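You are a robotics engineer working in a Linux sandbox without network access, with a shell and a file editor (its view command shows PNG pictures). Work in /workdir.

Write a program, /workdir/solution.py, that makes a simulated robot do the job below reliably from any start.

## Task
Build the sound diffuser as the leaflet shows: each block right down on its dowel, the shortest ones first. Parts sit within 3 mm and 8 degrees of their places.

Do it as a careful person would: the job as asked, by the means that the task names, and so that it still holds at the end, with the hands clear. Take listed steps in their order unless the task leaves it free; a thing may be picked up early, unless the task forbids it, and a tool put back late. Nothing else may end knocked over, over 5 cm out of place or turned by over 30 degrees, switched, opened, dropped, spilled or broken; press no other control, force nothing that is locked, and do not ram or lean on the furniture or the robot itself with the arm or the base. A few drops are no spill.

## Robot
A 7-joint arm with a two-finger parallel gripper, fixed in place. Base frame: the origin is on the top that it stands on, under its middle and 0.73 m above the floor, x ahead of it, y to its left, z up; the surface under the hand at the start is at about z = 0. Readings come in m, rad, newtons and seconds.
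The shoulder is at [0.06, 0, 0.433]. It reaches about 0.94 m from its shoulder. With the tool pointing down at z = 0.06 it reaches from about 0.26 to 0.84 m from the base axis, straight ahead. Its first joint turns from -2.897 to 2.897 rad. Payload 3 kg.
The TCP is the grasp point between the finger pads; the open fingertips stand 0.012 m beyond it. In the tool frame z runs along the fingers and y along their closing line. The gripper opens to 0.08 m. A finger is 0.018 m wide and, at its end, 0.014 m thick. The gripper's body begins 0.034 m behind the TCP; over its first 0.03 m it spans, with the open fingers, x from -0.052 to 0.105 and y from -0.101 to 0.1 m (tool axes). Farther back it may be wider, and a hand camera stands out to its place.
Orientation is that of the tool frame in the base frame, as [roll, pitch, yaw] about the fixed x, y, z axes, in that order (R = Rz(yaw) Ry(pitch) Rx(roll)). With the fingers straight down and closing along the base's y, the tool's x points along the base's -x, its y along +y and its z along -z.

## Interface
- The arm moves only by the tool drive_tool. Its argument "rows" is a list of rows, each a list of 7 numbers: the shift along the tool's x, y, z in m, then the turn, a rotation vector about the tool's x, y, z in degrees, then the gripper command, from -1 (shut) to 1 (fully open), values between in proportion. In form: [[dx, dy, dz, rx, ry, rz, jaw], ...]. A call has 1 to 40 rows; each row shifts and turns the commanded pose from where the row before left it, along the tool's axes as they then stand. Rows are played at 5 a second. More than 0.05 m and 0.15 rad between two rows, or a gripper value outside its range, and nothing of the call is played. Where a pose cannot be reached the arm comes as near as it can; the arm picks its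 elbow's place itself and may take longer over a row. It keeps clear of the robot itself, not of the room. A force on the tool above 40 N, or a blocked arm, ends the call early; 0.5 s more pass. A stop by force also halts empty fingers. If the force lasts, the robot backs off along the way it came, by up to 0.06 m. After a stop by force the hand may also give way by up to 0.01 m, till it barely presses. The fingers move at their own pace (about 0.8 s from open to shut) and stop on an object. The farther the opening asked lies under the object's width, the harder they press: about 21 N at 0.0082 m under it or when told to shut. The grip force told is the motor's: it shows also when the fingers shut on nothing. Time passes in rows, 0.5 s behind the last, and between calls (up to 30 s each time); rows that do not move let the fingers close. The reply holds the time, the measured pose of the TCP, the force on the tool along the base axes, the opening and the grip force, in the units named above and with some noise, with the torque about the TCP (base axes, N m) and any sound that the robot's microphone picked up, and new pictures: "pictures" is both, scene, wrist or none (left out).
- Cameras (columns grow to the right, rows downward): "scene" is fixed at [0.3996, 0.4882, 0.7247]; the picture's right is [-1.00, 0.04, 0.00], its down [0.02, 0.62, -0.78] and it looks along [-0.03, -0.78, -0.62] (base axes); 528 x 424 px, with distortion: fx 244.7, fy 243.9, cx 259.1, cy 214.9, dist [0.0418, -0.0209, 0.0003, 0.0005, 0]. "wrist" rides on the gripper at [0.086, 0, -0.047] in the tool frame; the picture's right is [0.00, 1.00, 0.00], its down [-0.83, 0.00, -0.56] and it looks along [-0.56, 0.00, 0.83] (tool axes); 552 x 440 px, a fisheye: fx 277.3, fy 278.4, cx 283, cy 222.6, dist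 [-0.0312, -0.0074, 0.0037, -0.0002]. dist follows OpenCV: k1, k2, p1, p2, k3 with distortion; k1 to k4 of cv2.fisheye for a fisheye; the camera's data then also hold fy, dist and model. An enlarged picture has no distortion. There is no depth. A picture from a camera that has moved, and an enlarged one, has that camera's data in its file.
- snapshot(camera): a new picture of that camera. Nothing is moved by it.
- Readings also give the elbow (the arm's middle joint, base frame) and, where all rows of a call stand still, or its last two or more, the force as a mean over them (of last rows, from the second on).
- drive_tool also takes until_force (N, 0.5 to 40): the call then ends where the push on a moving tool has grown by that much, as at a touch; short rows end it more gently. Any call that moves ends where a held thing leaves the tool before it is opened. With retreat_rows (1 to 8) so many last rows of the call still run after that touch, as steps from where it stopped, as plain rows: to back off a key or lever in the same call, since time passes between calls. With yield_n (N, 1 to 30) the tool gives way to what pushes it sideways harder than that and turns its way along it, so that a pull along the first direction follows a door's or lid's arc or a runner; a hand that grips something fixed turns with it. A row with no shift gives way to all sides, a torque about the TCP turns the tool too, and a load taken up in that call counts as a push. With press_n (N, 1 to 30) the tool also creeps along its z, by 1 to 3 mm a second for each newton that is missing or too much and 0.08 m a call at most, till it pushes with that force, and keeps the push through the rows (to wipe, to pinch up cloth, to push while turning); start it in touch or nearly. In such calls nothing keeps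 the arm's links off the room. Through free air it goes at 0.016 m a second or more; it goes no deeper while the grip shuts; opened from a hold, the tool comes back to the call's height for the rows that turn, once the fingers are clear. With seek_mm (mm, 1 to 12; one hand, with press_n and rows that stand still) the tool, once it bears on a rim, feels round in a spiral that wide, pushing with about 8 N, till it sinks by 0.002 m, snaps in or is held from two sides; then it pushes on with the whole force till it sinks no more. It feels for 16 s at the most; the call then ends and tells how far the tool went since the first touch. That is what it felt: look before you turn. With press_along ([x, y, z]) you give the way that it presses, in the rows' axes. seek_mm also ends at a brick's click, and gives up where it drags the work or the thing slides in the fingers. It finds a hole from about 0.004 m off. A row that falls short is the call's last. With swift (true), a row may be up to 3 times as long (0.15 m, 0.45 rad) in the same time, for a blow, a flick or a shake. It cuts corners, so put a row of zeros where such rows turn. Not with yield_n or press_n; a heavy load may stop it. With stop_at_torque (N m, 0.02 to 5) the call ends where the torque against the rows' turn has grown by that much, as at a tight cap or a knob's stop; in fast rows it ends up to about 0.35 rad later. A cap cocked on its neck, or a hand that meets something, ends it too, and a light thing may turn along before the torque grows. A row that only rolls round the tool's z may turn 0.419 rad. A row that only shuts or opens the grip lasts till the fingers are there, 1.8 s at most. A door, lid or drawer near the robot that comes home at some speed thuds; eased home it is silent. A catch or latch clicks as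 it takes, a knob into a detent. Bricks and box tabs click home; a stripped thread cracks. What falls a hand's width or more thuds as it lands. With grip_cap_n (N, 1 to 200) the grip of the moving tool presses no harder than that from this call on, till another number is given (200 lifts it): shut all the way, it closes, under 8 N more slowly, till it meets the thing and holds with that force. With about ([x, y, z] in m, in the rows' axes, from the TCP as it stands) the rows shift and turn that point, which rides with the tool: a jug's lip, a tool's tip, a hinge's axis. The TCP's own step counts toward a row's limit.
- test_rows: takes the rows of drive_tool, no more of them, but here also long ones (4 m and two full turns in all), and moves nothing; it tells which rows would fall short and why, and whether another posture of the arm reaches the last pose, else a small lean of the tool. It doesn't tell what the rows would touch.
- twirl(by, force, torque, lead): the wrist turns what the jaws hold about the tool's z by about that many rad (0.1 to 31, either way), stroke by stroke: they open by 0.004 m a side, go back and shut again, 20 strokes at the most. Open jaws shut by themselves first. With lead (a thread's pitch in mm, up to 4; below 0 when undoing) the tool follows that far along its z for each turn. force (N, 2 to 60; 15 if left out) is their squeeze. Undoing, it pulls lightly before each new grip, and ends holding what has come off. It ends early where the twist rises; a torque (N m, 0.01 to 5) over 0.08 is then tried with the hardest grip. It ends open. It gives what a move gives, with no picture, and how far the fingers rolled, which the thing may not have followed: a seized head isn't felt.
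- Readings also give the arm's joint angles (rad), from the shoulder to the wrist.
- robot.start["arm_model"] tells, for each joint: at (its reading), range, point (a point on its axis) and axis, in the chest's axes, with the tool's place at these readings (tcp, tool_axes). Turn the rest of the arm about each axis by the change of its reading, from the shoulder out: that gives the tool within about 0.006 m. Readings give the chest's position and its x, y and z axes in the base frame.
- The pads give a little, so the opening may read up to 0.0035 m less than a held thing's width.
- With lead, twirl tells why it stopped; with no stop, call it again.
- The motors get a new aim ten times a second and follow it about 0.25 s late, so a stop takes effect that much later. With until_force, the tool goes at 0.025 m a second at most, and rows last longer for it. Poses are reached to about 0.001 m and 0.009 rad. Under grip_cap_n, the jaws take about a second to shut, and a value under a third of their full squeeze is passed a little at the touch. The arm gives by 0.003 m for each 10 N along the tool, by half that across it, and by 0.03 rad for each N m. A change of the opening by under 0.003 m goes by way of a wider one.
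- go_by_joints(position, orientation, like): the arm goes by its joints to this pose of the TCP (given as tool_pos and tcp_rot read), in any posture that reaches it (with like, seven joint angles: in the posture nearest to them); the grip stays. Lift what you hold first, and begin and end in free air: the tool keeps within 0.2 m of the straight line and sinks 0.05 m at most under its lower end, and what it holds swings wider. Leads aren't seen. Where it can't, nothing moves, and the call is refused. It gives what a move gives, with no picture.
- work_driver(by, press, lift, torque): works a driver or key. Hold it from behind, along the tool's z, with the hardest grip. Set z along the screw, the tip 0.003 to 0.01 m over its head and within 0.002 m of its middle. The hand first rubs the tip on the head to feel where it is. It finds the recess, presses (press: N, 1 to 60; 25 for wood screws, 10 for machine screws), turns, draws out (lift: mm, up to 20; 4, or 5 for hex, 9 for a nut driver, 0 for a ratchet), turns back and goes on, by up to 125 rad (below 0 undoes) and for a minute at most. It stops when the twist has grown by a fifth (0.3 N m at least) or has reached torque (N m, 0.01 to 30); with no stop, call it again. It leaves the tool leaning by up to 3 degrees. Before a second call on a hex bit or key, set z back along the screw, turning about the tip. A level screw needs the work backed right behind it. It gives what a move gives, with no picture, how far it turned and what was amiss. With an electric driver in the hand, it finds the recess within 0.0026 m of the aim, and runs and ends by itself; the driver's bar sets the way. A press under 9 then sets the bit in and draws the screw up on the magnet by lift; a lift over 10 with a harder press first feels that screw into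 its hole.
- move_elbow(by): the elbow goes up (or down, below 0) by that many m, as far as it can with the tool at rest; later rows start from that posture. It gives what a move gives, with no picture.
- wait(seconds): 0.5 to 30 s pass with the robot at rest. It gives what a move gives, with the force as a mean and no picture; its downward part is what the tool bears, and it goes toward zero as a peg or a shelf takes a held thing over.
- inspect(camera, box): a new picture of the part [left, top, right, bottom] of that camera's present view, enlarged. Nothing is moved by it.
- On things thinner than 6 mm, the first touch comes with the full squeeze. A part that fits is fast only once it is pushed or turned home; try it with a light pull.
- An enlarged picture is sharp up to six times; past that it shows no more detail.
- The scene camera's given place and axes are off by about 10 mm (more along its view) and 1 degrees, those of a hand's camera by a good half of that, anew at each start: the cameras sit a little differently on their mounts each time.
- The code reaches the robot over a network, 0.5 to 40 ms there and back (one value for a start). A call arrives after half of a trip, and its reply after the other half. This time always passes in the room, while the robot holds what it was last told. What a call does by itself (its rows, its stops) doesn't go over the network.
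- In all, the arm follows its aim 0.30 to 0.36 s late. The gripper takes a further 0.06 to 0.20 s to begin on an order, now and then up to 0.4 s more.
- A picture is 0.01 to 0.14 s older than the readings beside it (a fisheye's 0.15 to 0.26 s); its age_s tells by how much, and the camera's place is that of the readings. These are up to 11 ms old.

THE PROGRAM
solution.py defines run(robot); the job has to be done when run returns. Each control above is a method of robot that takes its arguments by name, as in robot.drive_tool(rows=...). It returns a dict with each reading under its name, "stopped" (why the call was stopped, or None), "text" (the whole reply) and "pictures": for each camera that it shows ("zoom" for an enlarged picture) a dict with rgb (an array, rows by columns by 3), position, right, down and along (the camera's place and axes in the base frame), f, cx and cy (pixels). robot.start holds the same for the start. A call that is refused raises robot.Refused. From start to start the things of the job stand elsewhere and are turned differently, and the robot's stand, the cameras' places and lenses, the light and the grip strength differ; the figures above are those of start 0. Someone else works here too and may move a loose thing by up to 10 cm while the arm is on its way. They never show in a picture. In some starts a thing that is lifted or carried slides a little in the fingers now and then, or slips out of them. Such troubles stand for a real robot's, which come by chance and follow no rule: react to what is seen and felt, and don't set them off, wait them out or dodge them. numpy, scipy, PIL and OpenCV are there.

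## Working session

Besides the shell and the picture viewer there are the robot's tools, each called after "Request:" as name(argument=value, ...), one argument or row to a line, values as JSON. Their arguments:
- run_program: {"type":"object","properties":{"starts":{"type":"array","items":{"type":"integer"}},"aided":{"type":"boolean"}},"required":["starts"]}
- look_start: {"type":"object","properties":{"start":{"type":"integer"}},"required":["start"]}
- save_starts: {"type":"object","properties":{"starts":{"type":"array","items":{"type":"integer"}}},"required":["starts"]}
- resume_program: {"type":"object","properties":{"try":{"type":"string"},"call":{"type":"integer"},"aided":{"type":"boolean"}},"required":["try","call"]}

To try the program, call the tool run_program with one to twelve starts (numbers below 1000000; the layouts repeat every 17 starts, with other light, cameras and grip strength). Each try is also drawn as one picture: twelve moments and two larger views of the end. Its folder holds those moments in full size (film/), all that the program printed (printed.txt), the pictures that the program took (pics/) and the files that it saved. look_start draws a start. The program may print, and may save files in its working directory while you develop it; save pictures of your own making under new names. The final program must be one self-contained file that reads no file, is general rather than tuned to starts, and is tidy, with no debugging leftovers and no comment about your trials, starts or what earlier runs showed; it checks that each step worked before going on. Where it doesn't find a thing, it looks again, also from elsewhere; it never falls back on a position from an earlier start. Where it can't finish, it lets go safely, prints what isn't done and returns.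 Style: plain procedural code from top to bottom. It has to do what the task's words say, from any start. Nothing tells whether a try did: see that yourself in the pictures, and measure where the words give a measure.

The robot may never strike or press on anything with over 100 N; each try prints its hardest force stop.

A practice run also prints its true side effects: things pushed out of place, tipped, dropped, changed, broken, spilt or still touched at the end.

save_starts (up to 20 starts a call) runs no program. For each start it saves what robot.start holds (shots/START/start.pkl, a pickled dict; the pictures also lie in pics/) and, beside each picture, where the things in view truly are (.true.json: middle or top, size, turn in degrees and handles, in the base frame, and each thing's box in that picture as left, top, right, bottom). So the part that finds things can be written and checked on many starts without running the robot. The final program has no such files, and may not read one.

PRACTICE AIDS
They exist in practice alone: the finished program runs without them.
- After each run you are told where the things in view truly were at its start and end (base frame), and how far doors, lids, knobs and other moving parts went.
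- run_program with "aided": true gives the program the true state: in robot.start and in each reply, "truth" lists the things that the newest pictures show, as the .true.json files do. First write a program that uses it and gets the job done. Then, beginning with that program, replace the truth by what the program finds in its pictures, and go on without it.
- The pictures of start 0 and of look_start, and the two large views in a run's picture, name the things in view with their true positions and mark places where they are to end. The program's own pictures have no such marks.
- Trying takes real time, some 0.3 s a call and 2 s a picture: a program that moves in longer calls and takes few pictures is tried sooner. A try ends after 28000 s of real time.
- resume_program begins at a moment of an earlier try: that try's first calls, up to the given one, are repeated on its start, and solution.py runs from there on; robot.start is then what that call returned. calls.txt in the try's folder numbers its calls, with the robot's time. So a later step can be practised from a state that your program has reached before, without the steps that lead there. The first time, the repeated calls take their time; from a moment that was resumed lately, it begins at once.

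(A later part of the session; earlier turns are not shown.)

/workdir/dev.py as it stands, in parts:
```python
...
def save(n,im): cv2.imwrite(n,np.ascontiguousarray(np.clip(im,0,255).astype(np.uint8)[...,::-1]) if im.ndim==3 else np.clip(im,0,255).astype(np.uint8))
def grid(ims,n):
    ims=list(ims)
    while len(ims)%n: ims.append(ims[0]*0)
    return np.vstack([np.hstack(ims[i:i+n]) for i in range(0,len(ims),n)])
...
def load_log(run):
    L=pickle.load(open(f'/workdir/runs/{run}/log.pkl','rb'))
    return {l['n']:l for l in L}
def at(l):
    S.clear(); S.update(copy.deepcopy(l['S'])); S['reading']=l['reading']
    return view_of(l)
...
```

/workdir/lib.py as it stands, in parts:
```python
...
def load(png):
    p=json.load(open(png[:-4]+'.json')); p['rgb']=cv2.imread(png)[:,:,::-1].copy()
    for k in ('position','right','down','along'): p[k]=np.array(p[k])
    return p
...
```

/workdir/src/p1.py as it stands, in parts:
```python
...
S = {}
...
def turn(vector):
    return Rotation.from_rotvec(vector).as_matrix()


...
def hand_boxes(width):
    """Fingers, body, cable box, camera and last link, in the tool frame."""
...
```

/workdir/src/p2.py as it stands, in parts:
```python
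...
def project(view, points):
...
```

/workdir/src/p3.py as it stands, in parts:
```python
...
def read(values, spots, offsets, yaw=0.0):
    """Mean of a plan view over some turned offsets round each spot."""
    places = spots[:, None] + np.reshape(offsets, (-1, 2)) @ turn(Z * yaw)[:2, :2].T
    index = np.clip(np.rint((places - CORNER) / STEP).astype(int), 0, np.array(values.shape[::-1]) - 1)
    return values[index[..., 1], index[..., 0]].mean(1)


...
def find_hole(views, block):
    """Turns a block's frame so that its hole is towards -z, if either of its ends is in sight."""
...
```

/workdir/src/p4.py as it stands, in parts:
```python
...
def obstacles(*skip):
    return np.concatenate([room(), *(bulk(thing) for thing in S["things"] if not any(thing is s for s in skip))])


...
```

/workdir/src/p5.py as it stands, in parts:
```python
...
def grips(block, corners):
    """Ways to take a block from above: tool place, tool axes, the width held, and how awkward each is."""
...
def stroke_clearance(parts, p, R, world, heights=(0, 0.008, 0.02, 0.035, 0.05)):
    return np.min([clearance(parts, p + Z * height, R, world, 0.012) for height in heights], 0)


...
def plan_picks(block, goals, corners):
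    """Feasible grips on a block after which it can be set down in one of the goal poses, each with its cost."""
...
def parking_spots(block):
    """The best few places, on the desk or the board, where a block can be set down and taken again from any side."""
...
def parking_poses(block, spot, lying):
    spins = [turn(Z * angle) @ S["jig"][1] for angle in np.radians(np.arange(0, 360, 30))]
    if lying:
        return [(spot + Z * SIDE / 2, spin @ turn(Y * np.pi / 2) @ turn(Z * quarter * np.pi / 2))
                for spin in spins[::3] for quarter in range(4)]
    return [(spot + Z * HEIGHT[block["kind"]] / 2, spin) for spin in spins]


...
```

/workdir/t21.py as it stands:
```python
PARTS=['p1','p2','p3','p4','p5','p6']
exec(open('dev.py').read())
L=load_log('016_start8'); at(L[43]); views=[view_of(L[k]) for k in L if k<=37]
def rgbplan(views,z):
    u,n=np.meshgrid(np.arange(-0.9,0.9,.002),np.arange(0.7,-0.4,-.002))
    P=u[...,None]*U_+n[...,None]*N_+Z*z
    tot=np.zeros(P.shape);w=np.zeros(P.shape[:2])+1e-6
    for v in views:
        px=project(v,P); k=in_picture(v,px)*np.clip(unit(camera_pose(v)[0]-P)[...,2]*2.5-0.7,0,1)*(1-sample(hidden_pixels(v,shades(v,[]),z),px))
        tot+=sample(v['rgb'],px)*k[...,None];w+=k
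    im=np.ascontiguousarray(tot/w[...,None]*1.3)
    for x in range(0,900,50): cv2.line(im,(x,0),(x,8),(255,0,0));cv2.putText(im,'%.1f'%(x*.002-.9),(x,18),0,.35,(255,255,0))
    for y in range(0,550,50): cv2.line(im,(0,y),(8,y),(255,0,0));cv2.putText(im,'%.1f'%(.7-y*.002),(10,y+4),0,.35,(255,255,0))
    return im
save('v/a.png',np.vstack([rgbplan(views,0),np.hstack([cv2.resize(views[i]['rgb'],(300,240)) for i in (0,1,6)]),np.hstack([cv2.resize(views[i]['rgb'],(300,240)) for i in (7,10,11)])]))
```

Request:
run_program(
  starts=[8],
  aided=true,
)

```text
start 8: the program ran to its end; ended at 3255 s after 1721 calls; force stops 0; side effects: none; picture: runs/017_start8/film.png
truly, at the start (base frame, m): cream diffuser block middle [0.322, 0.075, 0.024], turned -132.0 degrees; cream diffuser block middle [0.272, 0.024, 0.024], turned -136.0 degrees; cream diffuser block middle [0.221, -0.027, 0.024], turned -138.0 degrees; teal diffuser block middle [0.371, 0.027, 0.037], turned -139.0 degrees; teal diffuser block middle [0.339, -0.024, 0.037], turned 21.0 degrees; teal diffuser block middle [0.269, -0.075, 0.037], turned -133.0 degrees; teal diffuser block middle [0.429, 0.003, 0.037], turned 113.0 degrees; orange diffuser block middle [-0.049, -0.297, 0.049], turned -132.0 degrees; orange diffuser block middle [0.001, -0.246, 0.049], turned -140.0 degrees; orange diffuser block middle [-0.052, -0.396, 0.049], turned -137.0 degrees; brown diffuser block middle [-0.001, -0.345, 0.062], turned -134.0 degrees; brown diffuser block middle [0.05, -0.294, 0.062], turned -137.0 degrees; brown diffuser block middle [-0.004, -0.444, 0.062], turned -137.0 degrees; brown diffuser block middle [0.047, -0.393, 0.062], turned -137.0 degrees; diffuser leaflet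 middle [0.46, -0.118, 0.148], turned -135.0 degrees; sliding door middle [0.325, -0.368, 0.311], slid to 0.97 (shut 0.0, open 0.97)
truly, at the end (base frame, m): cream diffuser block middle [0.389, 0.245, 0.033], turned -135.0 degrees; cream diffuser block middle [0.276, 0.302, 0.033], turned -45.0 degrees; cream diffuser block middle [-0.24, -0.259, 0.019], turned 135.0 degrees; teal diffuser block middle [0.371, 0.027, 0.037], turned -139.0 degrees; teal diffuser block middle [0.339, -0.024, 0.037], turned 21.0 degrees; teal diffuser block middle [0.269, -0.075, 0.037], turned -131.0 degrees; teal diffuser block middle [0.429, 0.003, 0.037], turned 113.0 degrees; orange diffuser block middle [-0.1, -0.348, 0.049], turned -138.0 degrees; orange diffuser block middle [-0.049, -0.297, 0.049], turned -132.0 degrees; orange diffuser block middle [0.001, -0.246, 0.049], turned -140.0 degrees; orange diffuser block middle [-0.052, -0.396, 0.049], turned -137.0 degrees; brown diffuser block middle [-0.001, -0.345, 0.062], turned -134.0 degrees; brown diffuser block middle [0.05, -0.294, 0.062], turned -137.0 degrees; brown diffuser block middle [-0.004, -0.444, 0.062], turned -137.0 degrees; brown diffuser block middle [0.047, -0.393, 0.062], turned -137.0 degrees; diffuser jig board middle [0.159, -0.185, 0.011], turned -135.0 degrees
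truly, parts that move: sliding door slides from 0 (shut) to 970 (open) mm: 970 at the start, 970 to 970 on the way, 970 at the end
 F=[-0.1, -0.7, 1.0]: stopped in row 14: touch 
  let go #1644 t=3121 bottom 4.9
#1646 t=3124 PICK cream [-0.24, -0.258, 0.019] head 45 lean 10 w 38/58 rise 0.05 cost 0.1 [-2.4  0.5 -0.   2.5 -0.   0.3 -0. ]
  before grip err [-0.1  0.4  0. ] yaw -0.2 tilt 90/90.0 agrees 0.92
  in hand [-1.46  1.48  7.98] w 0.0375
#1654 t=3138 SET DOWN [-0.24, -0.258, 0.019]
  held [-1.01 -0.14  7.32] agrees 0.93 err [0.2 0.5 0.5] yaw 0.2 tilt 90/89.0
  #1659 drive_tool z=0.0273 w=0.0375 F=[0.2, -0.2, 0.9]: stopped in row 13: touch 
  let go #1659 t=3146 bottom 4.9
#1661 t=3149 PICK cream [-0.24, -0.258, 0.019] head 45 lean 10 w 38/58 rise 0.05 cost 0.8 [-2.4  0.5 -0.   2.5 -0.   0.3 -0. ]
  before grip err [-0.8  0.7  0. ] yaw 0.3 tilt 90/90.0 agrees 0.93
  in hand [5.76 0.33 9.13] w 0.0375
#1669 t=3163 SET DOWN [-0.24, -0.258, 0.019]
  held [ 6.47 -0.13  8.48] agrees 0.97 err [-0.1  0.7  0.7] yaw 0.5 tilt 90/89.2
  #1674 drive_tool z=0.0269 w=0.0375 F=[0.2, -0.7, -0.1]: stopped in row 14: touch 
  let go #1674 t=3170 bottom 4.8
#1676 t=3173 PICK cream [-0.239, -0.258, 0.019] head 45 lean 0 w 38/58 rise 0.05 cost 0.0 [-2.4  0.5  0.   2.6  0.  -0.  -0.1]
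  before grip err [-0.4 -0.3  0. ] yaw 0.0 tilt 90/90.0 agrees 0.97
  in hand [-0.39 -0.79  7.  ] w 0.0374
#1684 t=3188 SET DOWN [-0.24, -0.258, 0.019]
  held [ 0.41 -0.29  6.43] agrees 0.99 err [0.4 0.2 0.7] yaw -0.0 tilt 90/89.0
  #1689 drive_tool z=0.0263 w=0.0374 F=[0.0, 0.6, 0.3]: stopped in row 14: touch 
  let go #1689 t=3195 bottom 4.9
#1691 t=3198 PICK cream [-0.24, -0.258, 0.019] head -135 lean -10 w 38/58 rise 0.05 cost 0.1 [-2.4  0.5 -0.   2.5 -0.   0.3 -3.2]
  before grip err [-0.1  0.1  0. ] yaw -0.1 tilt 90/90.0 agrees 0.99
  in hand [ 1.38 -0.97  6.77] w 0.0377
#1699 t=3216 SET DOWN [-0.24, -0.258, 0.019]
  held [ 1.48 -0.1   5.96] agrees 1.00 err [ 0.2 -0.9  1.1] yaw 0.0 tilt 90/90.0
  #1704 drive_tool z=0.0260 w=0.0377 F=[0.4, 0.2, -0.1]: stopped in row 14: touch 
  let go #1704 t=3224 bottom 4.9
#1706 t=3227 PICK cream [-0.24, -0.258, 0.019] head 45 lean 0 w 38/58 rise 0.05 cost 0.0 [-2.4  0.5  0.   2.6  0.  -0.  -0.1]
  before grip err [-0.1  0.4  0. ] yaw -0.4 tilt 90/90.0 agrees 1.00
  in hand [-0.16 -0.82  7.5 ] w 0.0375
#1714 t=3245 SET DOWN [-0.24, -0.258, 0.019]
  held [ 0.35 -0.2   6.76] agrees 0.97 err [0.3 0.5 0.7] yaw 0.2 tilt 90/88.8
  #1719 drive_tool z=0.0269 w=0.0375 F=[0.1, -0.3, 0.6]: stopped in row 14: touch 
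  let go #1719 t=3252 bottom 5.2












END #1721 t=3255 built 2 cpu 447
```

```bash
cd /workdir; head -90 runs/017_start8/printed.txt | cut -c1-260
```

```text
#37 t=54 SURVEY 15 blocks; mount [ 2.08 -1.46 -3.96] [-0.29  0.09 -0.32] min agrees 0.53
  plate [ 159.29 -184.61] -134.90 agrees 0.86 of 163 err [0.3 0.4 1. ] yaw 0.1 tilt 0/0.0
  before grip err [0.3 0.4 1. ] yaw 0.1 tilt 0/0.0 agrees 0.86
#49 t=98 SET DOWN [0.304, 0.244, 0.018]
  route 5
  #51 posture off by 0.25 [-0.58  0.04 -0.08  2.97  0.31  0.62  0.07] [-0.83  0.04  0.16  2.96  0.29  0.62  0.09]
  #52 posture off by 0.46 [-0.13  0.02 -0.07  2.87  0.22  0.74  0.12] [-0.58  0.02  0.38  2.87  0.2   0.73  0.14]
  #58 drive_tool z=0.0350 w=0.0640 F=[0.0, 0.0, -3.3]: stopped in row 15: touch 
  let go #58 t=114 bottom 0.4
  plate [304.52 245.05] -44.88 agrees 0.84 of 797 err [0.5 0.1 1. ] yaw 0.1 tilt 0/0.0
#72 t=136 mount [ 1.1  -1.88 -4.28] [-0.42  0.21 -0.31]
#72 t=136 PICK cream [0.322, 0.075, 0.024] head -42 lean 0 w 38/58 rise 0.05 cost 2.6 [ 0.3  0.4  0.   3.   0.  -0.3 -2.1]
  hole {1: [1.0]} up 1.00
  before grip err [0.6 0.6 0. ] yaw -0.1 tilt 0/0.0 agrees 0.78
  in hand [-0.73 -0.26 13.8 ] w 0.0374
#80 t=156 SEAT (0, 3)
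  held [-0.27 -0.23 13.15] agrees 0.97 err [ 0.5 -0.2  0.5] yaw 0.3 tilt 0/0.5
  plate [304.01 245.28] -44.89 agrees 0.93 of 155 err [0.  0.3 1. ] yaw 0.1 tilt 0/0.0
  #86 drive_tool z=0.0469 w=0.0374 F=[0.5, 0.1, 0.2]: stopped in row 14: touch 
  let go #86 t=167 bottom 18.7
#90 t=171 PICK cream [0.271, 0.024, 0.024] head 134 lean 10 w 38/58 rise 0.05 cost 4.0 [ 0.5  0.4 -0.1  2.9  1.7  0.2 -0.6]
  hole {1: [1.0199999809265137]} up 1.00
  before grip err [-0.8 -0.4  0. ] yaw 0.0 tilt 0/0.0 agrees 0.76
  in hand [-2.85 -0.38 15.54] w 0.0370
#99 t=188 SEAT (1, 0)
  held [-2.63 -0.17 15.  ] agrees 0.91 err [ 0.3 -0.4  0.2] yaw -0.4 tilt 0/0.6
  plate [304.4 244.8] -44.93 agrees 0.88 of 150 err [ 0.4 -0.2  1. ] yaw 0.1 tilt 0/0.0
  #104 drive_tool z=0.0609 w=0.0370 F=[-1.2, 0.5, 0.1]: stopped in row 11: touch 
  held [-2.71 -0.15 15.04] agrees 0.92 err [-0.4 -0.3  0.5] yaw 0.2 tilt 1/0.1
  plate [304.98 244.72] -45.11 agrees 0.85 of 142 err [-0.  -0.3  1. ] yaw -0.1 tilt 0/0.0
  #110 drive_tool z=0.0490 w=0.0370 F=[-0.5, -0.1, 0.4]: stopped in row 13: touch 
  let go #110 t=207 bottom 18.7
#114 t=211 PICK cream [0.22, -0.027, 0.024] head -2 lean 0 w 54/74 rise 0.06 cost 7.0 [-1.   0.4  0.4  2.9 -2.4  0.2 -1.3]
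  hole {1: [1.0199999809265137]} up 1.00
  before grip err [-0.5  0.5  0. ] yaw 0.1 tilt 0/0.0 agrees 0.81
  in hand [ 0.58 -0.01 15.2 ] w 0.0524
#122 t=228 SET DOWN [-0.233, -0.265, 0.015]
  route 6
#123 REFUSED go_by_joints it found no way there; nothing moved
Setback: the robot refused a move: it found no way there; nothing moved.
#124 t=235 SET DOWN [-0.233, -0.265, 0.015]
  route 4
  #127 go_by_joints z=0.2083 w=0.0000 F=[-0.3, 1.3, 0.4]: the held thing left the tool; the commanded pose is now the measured one 
  #127 posture off by 1.13 [-2.05  0.2  -0.01  2.89  0.    0.57 -1.08] [-0.92 -0.2  -0.01  2.97  0.    0.9  -0.81]
Setback: the cream part slipped out of the fingers.
  plate [305.59 246.23] -45.22 agrees 0.88 of 285 
  hole {} up 0.00
#138 t=262 STOCK 15 [('cream', [0.263, -0.137, 0.028], 'up 0.00 agrees 0.84', 'err [-0.1  0.4 -0. ] yaw 0.5 tilt 90/90.0')]
#138 t=262 PICK cream [0.263, -0.137, 0.028] head 135 lean 10 w 38/58 rise 0.07 cost 1.6 [-0.7  0.3  0.1  3.   0.2  0.   0. ]
  before grip err [-0.6 -0.1 -0. ] yaw 0.5 tilt 90/90.0 agrees 0.84
  in hand [-1.63 -0.23  7.94] w 0.0377
#148 t=283 SET DOWN [-0.233, -0.265, 0.019]
  route 6
  #151 posture off by 0.22 [-1.6   0.04 -0.    2.85  0.02  0.43  0.03] [-1.38  0.04 -0.22  2.85  0.04  0.43  0.01]
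  held [-1.06 -0.21  7.3 ] agrees 0.97 err [0.3 0.2 0.7] yaw 0.2 tilt 90/89.2
  #158 drive_tool z=0.0272 w=0.0377 F=[-0.2, 0.2, -0.2]: stopped in row 13: touch 
  let go #158 t=299 bottom 4.8
#160 t=302 PICK cream [-0.233, -0.265, 0.019] head 45 lean -10 w 38/58 rise 0.05 cost 0.1 [-2.4  0.6  0.   2.7  0.  -0.3 -0.1]
  before grip err [-0.1  0.6  0. ] yaw -0.8 tilt 90/90.0 agrees 0.97
  in hand [1.51 0.11 9.38] w 0.0382
#168 t=316 SET DOWN [-0.233, -0.265, 0.019]
  held [ 2.6  -0.1   8.63] agrees 0.89 err [0.9 0.9 0.4] yaw 0.3 tilt 90/89.5
  #173 drive_tool z=0.0287 w=0.0382 F=[0.3, -0.4, 0.2]: stopped in row 14: touch 
  let go #173 t=324 bottom 4.8
#175 t=327 PICK cream [-0.233, -0.265, 0.019] head -135 lean -10 w 38/58 rise 0.05 cost 0.1 [-2.4  0.5 -0.   2.5 -0.   0.3 -3.2]
  before grip err [-0.4  0.2  0. ] yaw -0.0 tilt 90/90.0 agrees 0.89
  in hand [ 1.61 -0.32  8.65] w 0.0379
#183 t=345 SET DOWN [-0.233, -0.265, 0.019]
  held [ 2.06 -0.15  7.7 ] agrees 0.96 err [-0.3 -0.9  0.8] yaw 0.1 tilt 90/89.9
  #188 drive_tool z=0.0278 w=0.0379 F=[0.8, 0.7, 0.8]: stopped in row 14: touch 
  let go #188 t=353 bottom 4.9
#190 t=356 PICK cream [-0.233, -0.264, 0.019] head -135 lean -10 w 38/58 rise 0.05 cost 0.1 [-2.4  0.5 -0.   2.5 -0.   0.3 -3.2]
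  before grip err [-0.3  0.1  0. ] yaw -0.5 tilt 90/90.0 agrees 0.96
  in hand [1.58 0.22 9.06] w 0.0376
#198 t=370 SET DOWN [-0.233, -0.265, 0.019]
  held [ 2.04 -0.2   8.19] agrees 0.97 err [ 0.1 -0.7  1. ] yaw -0.6 tilt 90/89.9
  #203 drive_tool z=0.0280 w=0.0376 F=[-0.1, -0.3, 0.9]: stopped in row 13: touch 
  let go #203 t=378 bottom 4.6
#205 t=381 PICK cream [-0.233, -0.265, 0.019] head 45 lean -0 w 38/58 rise 0.05 cost 0.0 [-2.4  0.5  0.   2.6  0.  -0.  -0. ]
  before grip err [-0.2  0.6  0. ] yaw 0.0 tilt 90/90.0 agrees 0.97
  in hand [ 0.06 -0.53  7.1 ] w 0.0376
#213 t=399 SET DOWN [-0.233, -0.265, 0.019]
  held [ 0.44 -0.23  6.31] agrees 0.97 err [-0.1  0.2  1. ] yaw -0.0 tilt 90/88.8
  #218 drive_tool z=0.0262 w=0.0376 F=[-0.2, 0.2, 1.3]: stopped in row 14: touch 
  let go #218 t=407 bottom 4.9
#220 t=410 PICK cream [-0.233, -0.265, 0.019] head -135 lean 0 w 38/58 rise 0.05 cost 0.0 [-2.4  0.5  0.   2.6  0.  -0.  -3.2]
  before grip err [0.2 0.4 0. ] yaw -0.5 tilt 90/90.0 agrees 0.97
  in hand [-0.11 -0.04  8.1 ] w 0.0379
#228 t=428 SET DOWN [-0.233, -0.265, 0.019]
  held [ 0.61 -0.18  7.14] agrees 0.98 err [-0.3 -0.9  1.2] yaw 0.4 tilt 90/89.9
```

View /workdir/runs/017_start8/film.png

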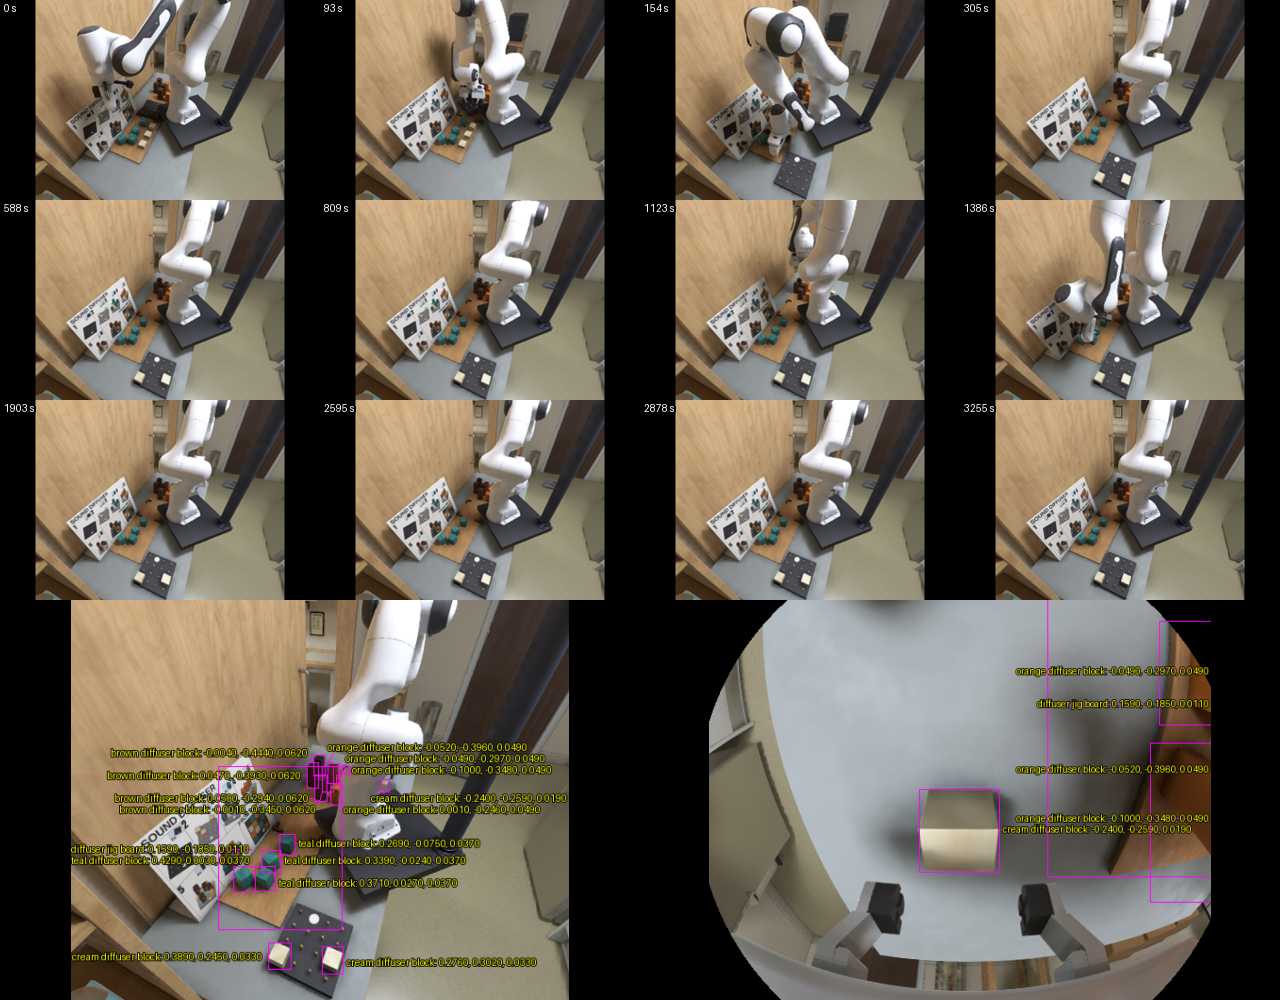

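```bash
cd /workdir; cat dev.py; cat t23.py | head -30; grep -n -B6 -A3 "left the tool" runs/013_start8/printed.txt | cut -c1-200 | head -40; grep -n "PICK" runs/013_start8/printed.txt | cut -c1-120
```

```text
import pickle,sys,time
src=''.join(open(f'/workdir/src/{n}.py').read() for n in PARTS)
exec(compile(src,'sol','exec'))
np.set_printoptions(precision=2,suppress=True,linewidth=200)
U_=np.array([1,1,0])/2**.5;N_=np.array([1,-1,0])/2**.5
def save(n,im): cv2.imwrite(n,np.ascontiguousarray(np.clip(im,0,255).astype(np.uint8)[...,::-1]) if im.ndim==3 else np.clip(im,0,255).astype(np.uint8))
def grid(ims,n):
    ims=list(ims)
    while len(ims)%n: ims.append(ims[0]*0)
    return np.vstack([np.hstack(ims[i:i+n]) for i in range(0,len(ims),n)])
STARTS=(1,2,3,4,7,8,10,13,15,22,23,26)
def survey_data(s):
    d=pickle.load(open(f'/workdir/runs/010_start{s}/survey.pkl','rb'))
    views=[make_view(x['pictures']['wrist'],x) for x in d[1:10]]
    tr={}
    for x in d:
        for t in x['truth']: tr[(t['name'],tuple(t['centre']))]=t
    return views,list(tr.values())
def from_truth(tr):
    out=[]
    for t in tr:
        if 'block' in t['name']: out.append(dict(kind=t['name'].split()[0],p=np.array([*t['centre'][:2],t['foot_top_z'][0]+t['size'][2]/2]),R=turn(Z*np.radians(t['yaw']))))
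    return out
def draw(view,things,k=2):
    im=cv2.resize(np.clip(view['rgb'],0,255).astype(np.uint8),None,fx=k,fy=k,interpolation=cv2.INTER_CUBIC)
    for t in things:
        f=match_edges(view,t,things,2)
        if len(f)==0: continue
        for uv,m,w in zip(project(view,f[:,:3]),f[:,6],f[:,7]):
            cv2.circle(im,tuple(np.round(((uv+.5)*k-.5)*8).astype(int)),8,(0,255,0) if abs(m)<.8 and w>.1 else (255,0,255),-1,cv2.LINE_AA,3)
    return im
def yaw(R): return np.degrees(np.arctan2(R[1,0],R[0,0]))
import copy
def load_log(run):
    L=pickle.load(open(f'/workdir/runs/{run}/log.pkl','rb'))
    return {l['n']:l for l in L}
def at(l):
    S.clear(); S.update(copy.deepcopy(l['S'])); S['reading']=l['reading']
    return view_of(l)
def view_of(l):
    pic=dict(l['pic']); pic['rgb']=cv2.imdecode(pic['rgb'],1)
    return make_view(pic,l['reading'])
def topmap(extra=(),k=700):
    im=np.full((int(1.5*k),int(1.3*k),3),255,np.uint8)
    f=lambda p:np.int32((np.stack([p[...,0]+0.45,0.75-p[...,1]],-1))*k)
    for s in desk_spots(): cv2.circle(im,tuple(f(s)),1,(150,220,150),-1)
    C=np.stack(np.meshgrid(*[[-1,1]]*3),-1).reshape(-1,3)
    for b in [*obstacles(),*extra]:
        if b[4].max()<1: cv2.polylines(im,[cv2.convexHull(f(b[0]+(C*b[4])@b[1:4]))],True,(0,0,0),1)
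    return im,f
exec(open('t21.py').read().split("save(")[0])
S0=dict(S); ims=[]
for s in (8,13):
    d=pickle.load(open(f'/workdir/runs/010_start{s}/survey.pkl','rb'))
    S['mount']=np.zeros(6); S['reading']=d[0]; learn_camera(d[0])
    views,tr=survey_data(s); measure_grey(views)
    ims.append(np.hstack([rgbplan(views,0)[55:495,450:],views[-1]['rgb'],colour_shares(views[-1])['wood'][...,None].repeat(3,2)*255]))
save('v/a.png',np.vstack(ims))
16-  #86 drive_tool z=0.0471 w=0.0373 F=[-0.2, -1.3, 0.3]: stopped in row 13: touch 
17-  let go #86 t=166 bottom 18.8
18-#88 t=170 PICK cream [0.271, 0.024, 0.024] head 134 lean 10 w 38/58 rise 0.05 cost 4.0 [ 0.5  0.4 -0.1  2.9  1.8  0.2 -0.6]
19-  before grip err [-0.7 -0.3  0. ] yaw -0.1 tilt 0/0.0 agrees 0.79
20-  in hand [-2.75 -0.5  15.66] w 0.0374
21-#98 t=187 SEAT (1, 0)
22:  #99 go_by_joints z=0.0854 w=0.0000 F=[-1.2, -0.3, 0.2]: the held thing left the tool; the commanded pose is now the measured one 
23-  #99 posture off by 0.41 [0.88 0.41 0.03 2.71 0.06 0.19 0.06] [ 0.81  0.41 -0.01  2.76  0.47  0.15 -0.09]
24-))
25-    ~~~~~~~~~~^^^^^^^^^^^^^
10:#70 t=136 PICK cream [0.322, 0.075, 0.024] head -42 lean 0 w 38/58 rise 0.05 cost 2.6 [ 0.3  0.4  0.   3.   0.  -0.3 
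18:#88 t=170 PICK cream [0.271, 0.024, 0.024] head 134 lean 10 w 38/58 rise 0.05 cost 4.0 [ 0.5  0.4 -0.1  2.9  1.8  0.2
```

```bash
cd /workdir; cat > t24.py <<'E'
PARTS=['p1','p2','p3','p4','p5','p6']
exec(open('dev.py').read())
L=load_log('017_start8')
ns=sorted(L); print(ns[:45])
pickle.dump({n:L[n] for n in ns[:45]},open('runs/017_start8/short.pkl','wb'))
for n in [n for n in ns if n>138][:1]+[n for n in ns if n>160][:1]:
    v=at(L[n])
    b=[t for t in S['things'] if 'hole unseen' in t][0]
    print(n,b['p'],b['R'][:,2])
    for flip in (0,1):
        b['R']=b['R']@turn(X*np.pi*flip)
        for spot in parking_spots(b)[:2]:
            t=time.time(); pl=plan_picks(b,parking_poses(b,spot,False),True)
            print(spot,len(pl),time.time()-t)
        p,R,w,c=grips(b,True)
        sp=stroke_clearance(hand_boxes(0.05),p,R,obstacles())
        lean=np.degrees(np.arcsin(R[:,2,0])).round()
        print({l:round(sp[lean==l].max()*1000,1) for l in np.unique(lean)})
E
python t24.py; ls -la runs/010_start*/printed.txt
```

```text
[4, 7, 10, 13, 16, 19, 22, 25, 28, 31, 34, 37, 43, 56, 63, 66, 69, 72, 76, 83, 90, 95, 102, 107, 114, 118, 131, 134, 138, 144, 156, 164, 171, 179, 186, 194, 201, 209, 216, 224, 231, 239, 246, 254, 261]
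144 [ 0.26 -0.14  0.03] [ 0.71 -0.7   0.  ]
[-0.23 -0.27  0.  ] 0 0.25017452239990234
[-0.26 -0.32  0.  ] 0 0.23488473892211914
{np.float64(-30.0): np.float64(-25.7), np.float64(-20.0): np.float64(4.1), np.float64(-10.0): np.float64(6.0), np.float64(-0.0): np.float64(6.0), np.float64(10.0): np.float64(6.0), np.float64(20.0): np.float64(6.0), np.float64(30.0): np.float64(-25.7), np.float64(40.0): np.float64(-55.1), np.float64(45.0): np.float64(-65.7), np.float64(50.0): np.float64(-74.9), np.float64(60.0): np.float64(-89.4), np.float64(65.0): np.float64(-94.6)}
[-0.23 -0.27  0.  ] 0 0.22807788848876953
[-0.26 -0.32  0.  ] 0 0.23099756240844727
{np.float64(-30.0): np.float64(-25.7), np.float64(-20.0): np.float64(4.1), np.float64(-10.0): np.float64(6.0), np.float64(-0.0): np.float64(6.0), np.float64(10.0): np.float64(6.0), np.float64(20.0): np.float64(6.0), np.float64(30.0): np.float64(-25.7), np.float64(40.0): np.float64(-55.1), np.float64(45.0): np.float64(-65.7), np.float64(50.0): np.float64(-74.9), np.float64(60.0): np.float64(-89.4), np.float64(65.0): np.float64(-94.6)}
164 [-0.23 -0.27  0.02] [-0.71 -0.71  0.  ]
[-0.23 -0.27  0.  ] 0 0.2601480484008789
[-0.28 -0.31  0.  ] 0 0.28320789337158203
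{np.float64(-30.0): np.float64(6.0), np.float64(-20.0): np.float64(6.0), np.float64(-10.0): np.float64(6.0), np.float64(-0.0): np.float64(6.0), np.float64(10.0): np.float64(6.0), np.float64(20.0): np.float64(6.0), np.float64(30.0): np.float64(6.0), np.float64(40.0): np.float64(6.0), np.float64(45.0): np.float64(6.0), np.float64(50.0): np.float64(6.0), np.float64(60.0): np.float64(6.0), np.float64(65.0): np.float64(-1.2)}
[-0.23 -0.27  0.  ] 0 0.2890052795410156
[-0.28 -0.31  0.  ] 0 0.26241445541381836
{np.float64(-30.0): np.float64(6.0), np.float64(-20.0): np.float64(6.0), np.float64(-10.0): np.float64(6.0), np.float64(-0.0): np.float64(6.0), np.float64(10.0): np.float64(6.0), np.float64(20.0): np.float64(6.0), np.float64(30.0): np.float64(6.0), np.float64(40.0): np.float64(6.0), np.float64(45.0): np.float64(6.0), np.float64(50.0): np.float64(6.0), np.float64(60.0): np.float64(6.0), np.float64(65.0): np.float64(-1.2)}
-rw-r--r-- 1 agent agent 170 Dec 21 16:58 runs/010_start1/printed.txt
-rw-r--r-- 1 agent agent 170 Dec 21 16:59 runs/010_start10/printed.txt
-rw-r--r-- 1 agent agent 168 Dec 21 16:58 runs/010_start13/printed.txt
-rw-r--r-- 1 agent agent 171 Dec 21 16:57 runs/010_start15/printed.txt
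-rw-r--r-- 1 agent agent 173 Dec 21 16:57 runs/010_start2/printed.txt
-rw-r--r-- 1 agent agent 168 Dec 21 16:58 runs/010_start22/printed.txt
-rw-r--r-- 1 agent agent 171 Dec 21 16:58 runs/010_start23/printed.txt
-rw-r--r-- 1 agent agent 167 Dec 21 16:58 runs/010_start26/printed.txt
-rw-r--r-- 1 agent agent 161 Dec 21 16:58 runs/010_start3/printed.txt
-rw-r--r-- 1 agent agent 170 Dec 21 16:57 runs/010_start4/printed.txt
-rw-r--r-- 1 agent agent 166 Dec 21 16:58 runs/010_start7/printed.txt
-rw-r--r-- 1 agent agent 167 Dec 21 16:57 runs/010_start8/printed.txt
```

```bash
cd /workdir; cat > t25.py <<'E'
PARTS=['p1','p2','p3','p4','p5','p6']
exec(open('dev.py').read())
L=pickle.load(open('runs/017_start8/short.pkl','rb'))
ims=[]
for n in (144,156,164,171,179,186,194,209):
    v=at(L[n])
    b=[t for t in S['things'] if 'hole unseen' in t][0]
    c=project(v,b['p']).astype(int)
    ims.append(cv2.resize(v['rgb'][max(c[1]-80,0):c[1]+80,c[0]-80:c[0]+80],(320,320),interpolation=cv2.INTER_CUBIC))
    print(n,find_hole([v],b))
save('v/a.png',grid(ims,4))
E
python t25.py
```

```text
144 {}
156 {-1: [np.float32(1.0410693)]}
164 {-1: [np.float32(1.0486877)]}
171 {-1: [np.float32(1.0436748)]}
179 {1: [np.float32(0.5433132)]}
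186 {1: [np.float32(0.2762318)]}
194 {1: [np.float32(0.6767135)]}
209 {-1: [np.float32(1.0547426)]}
```

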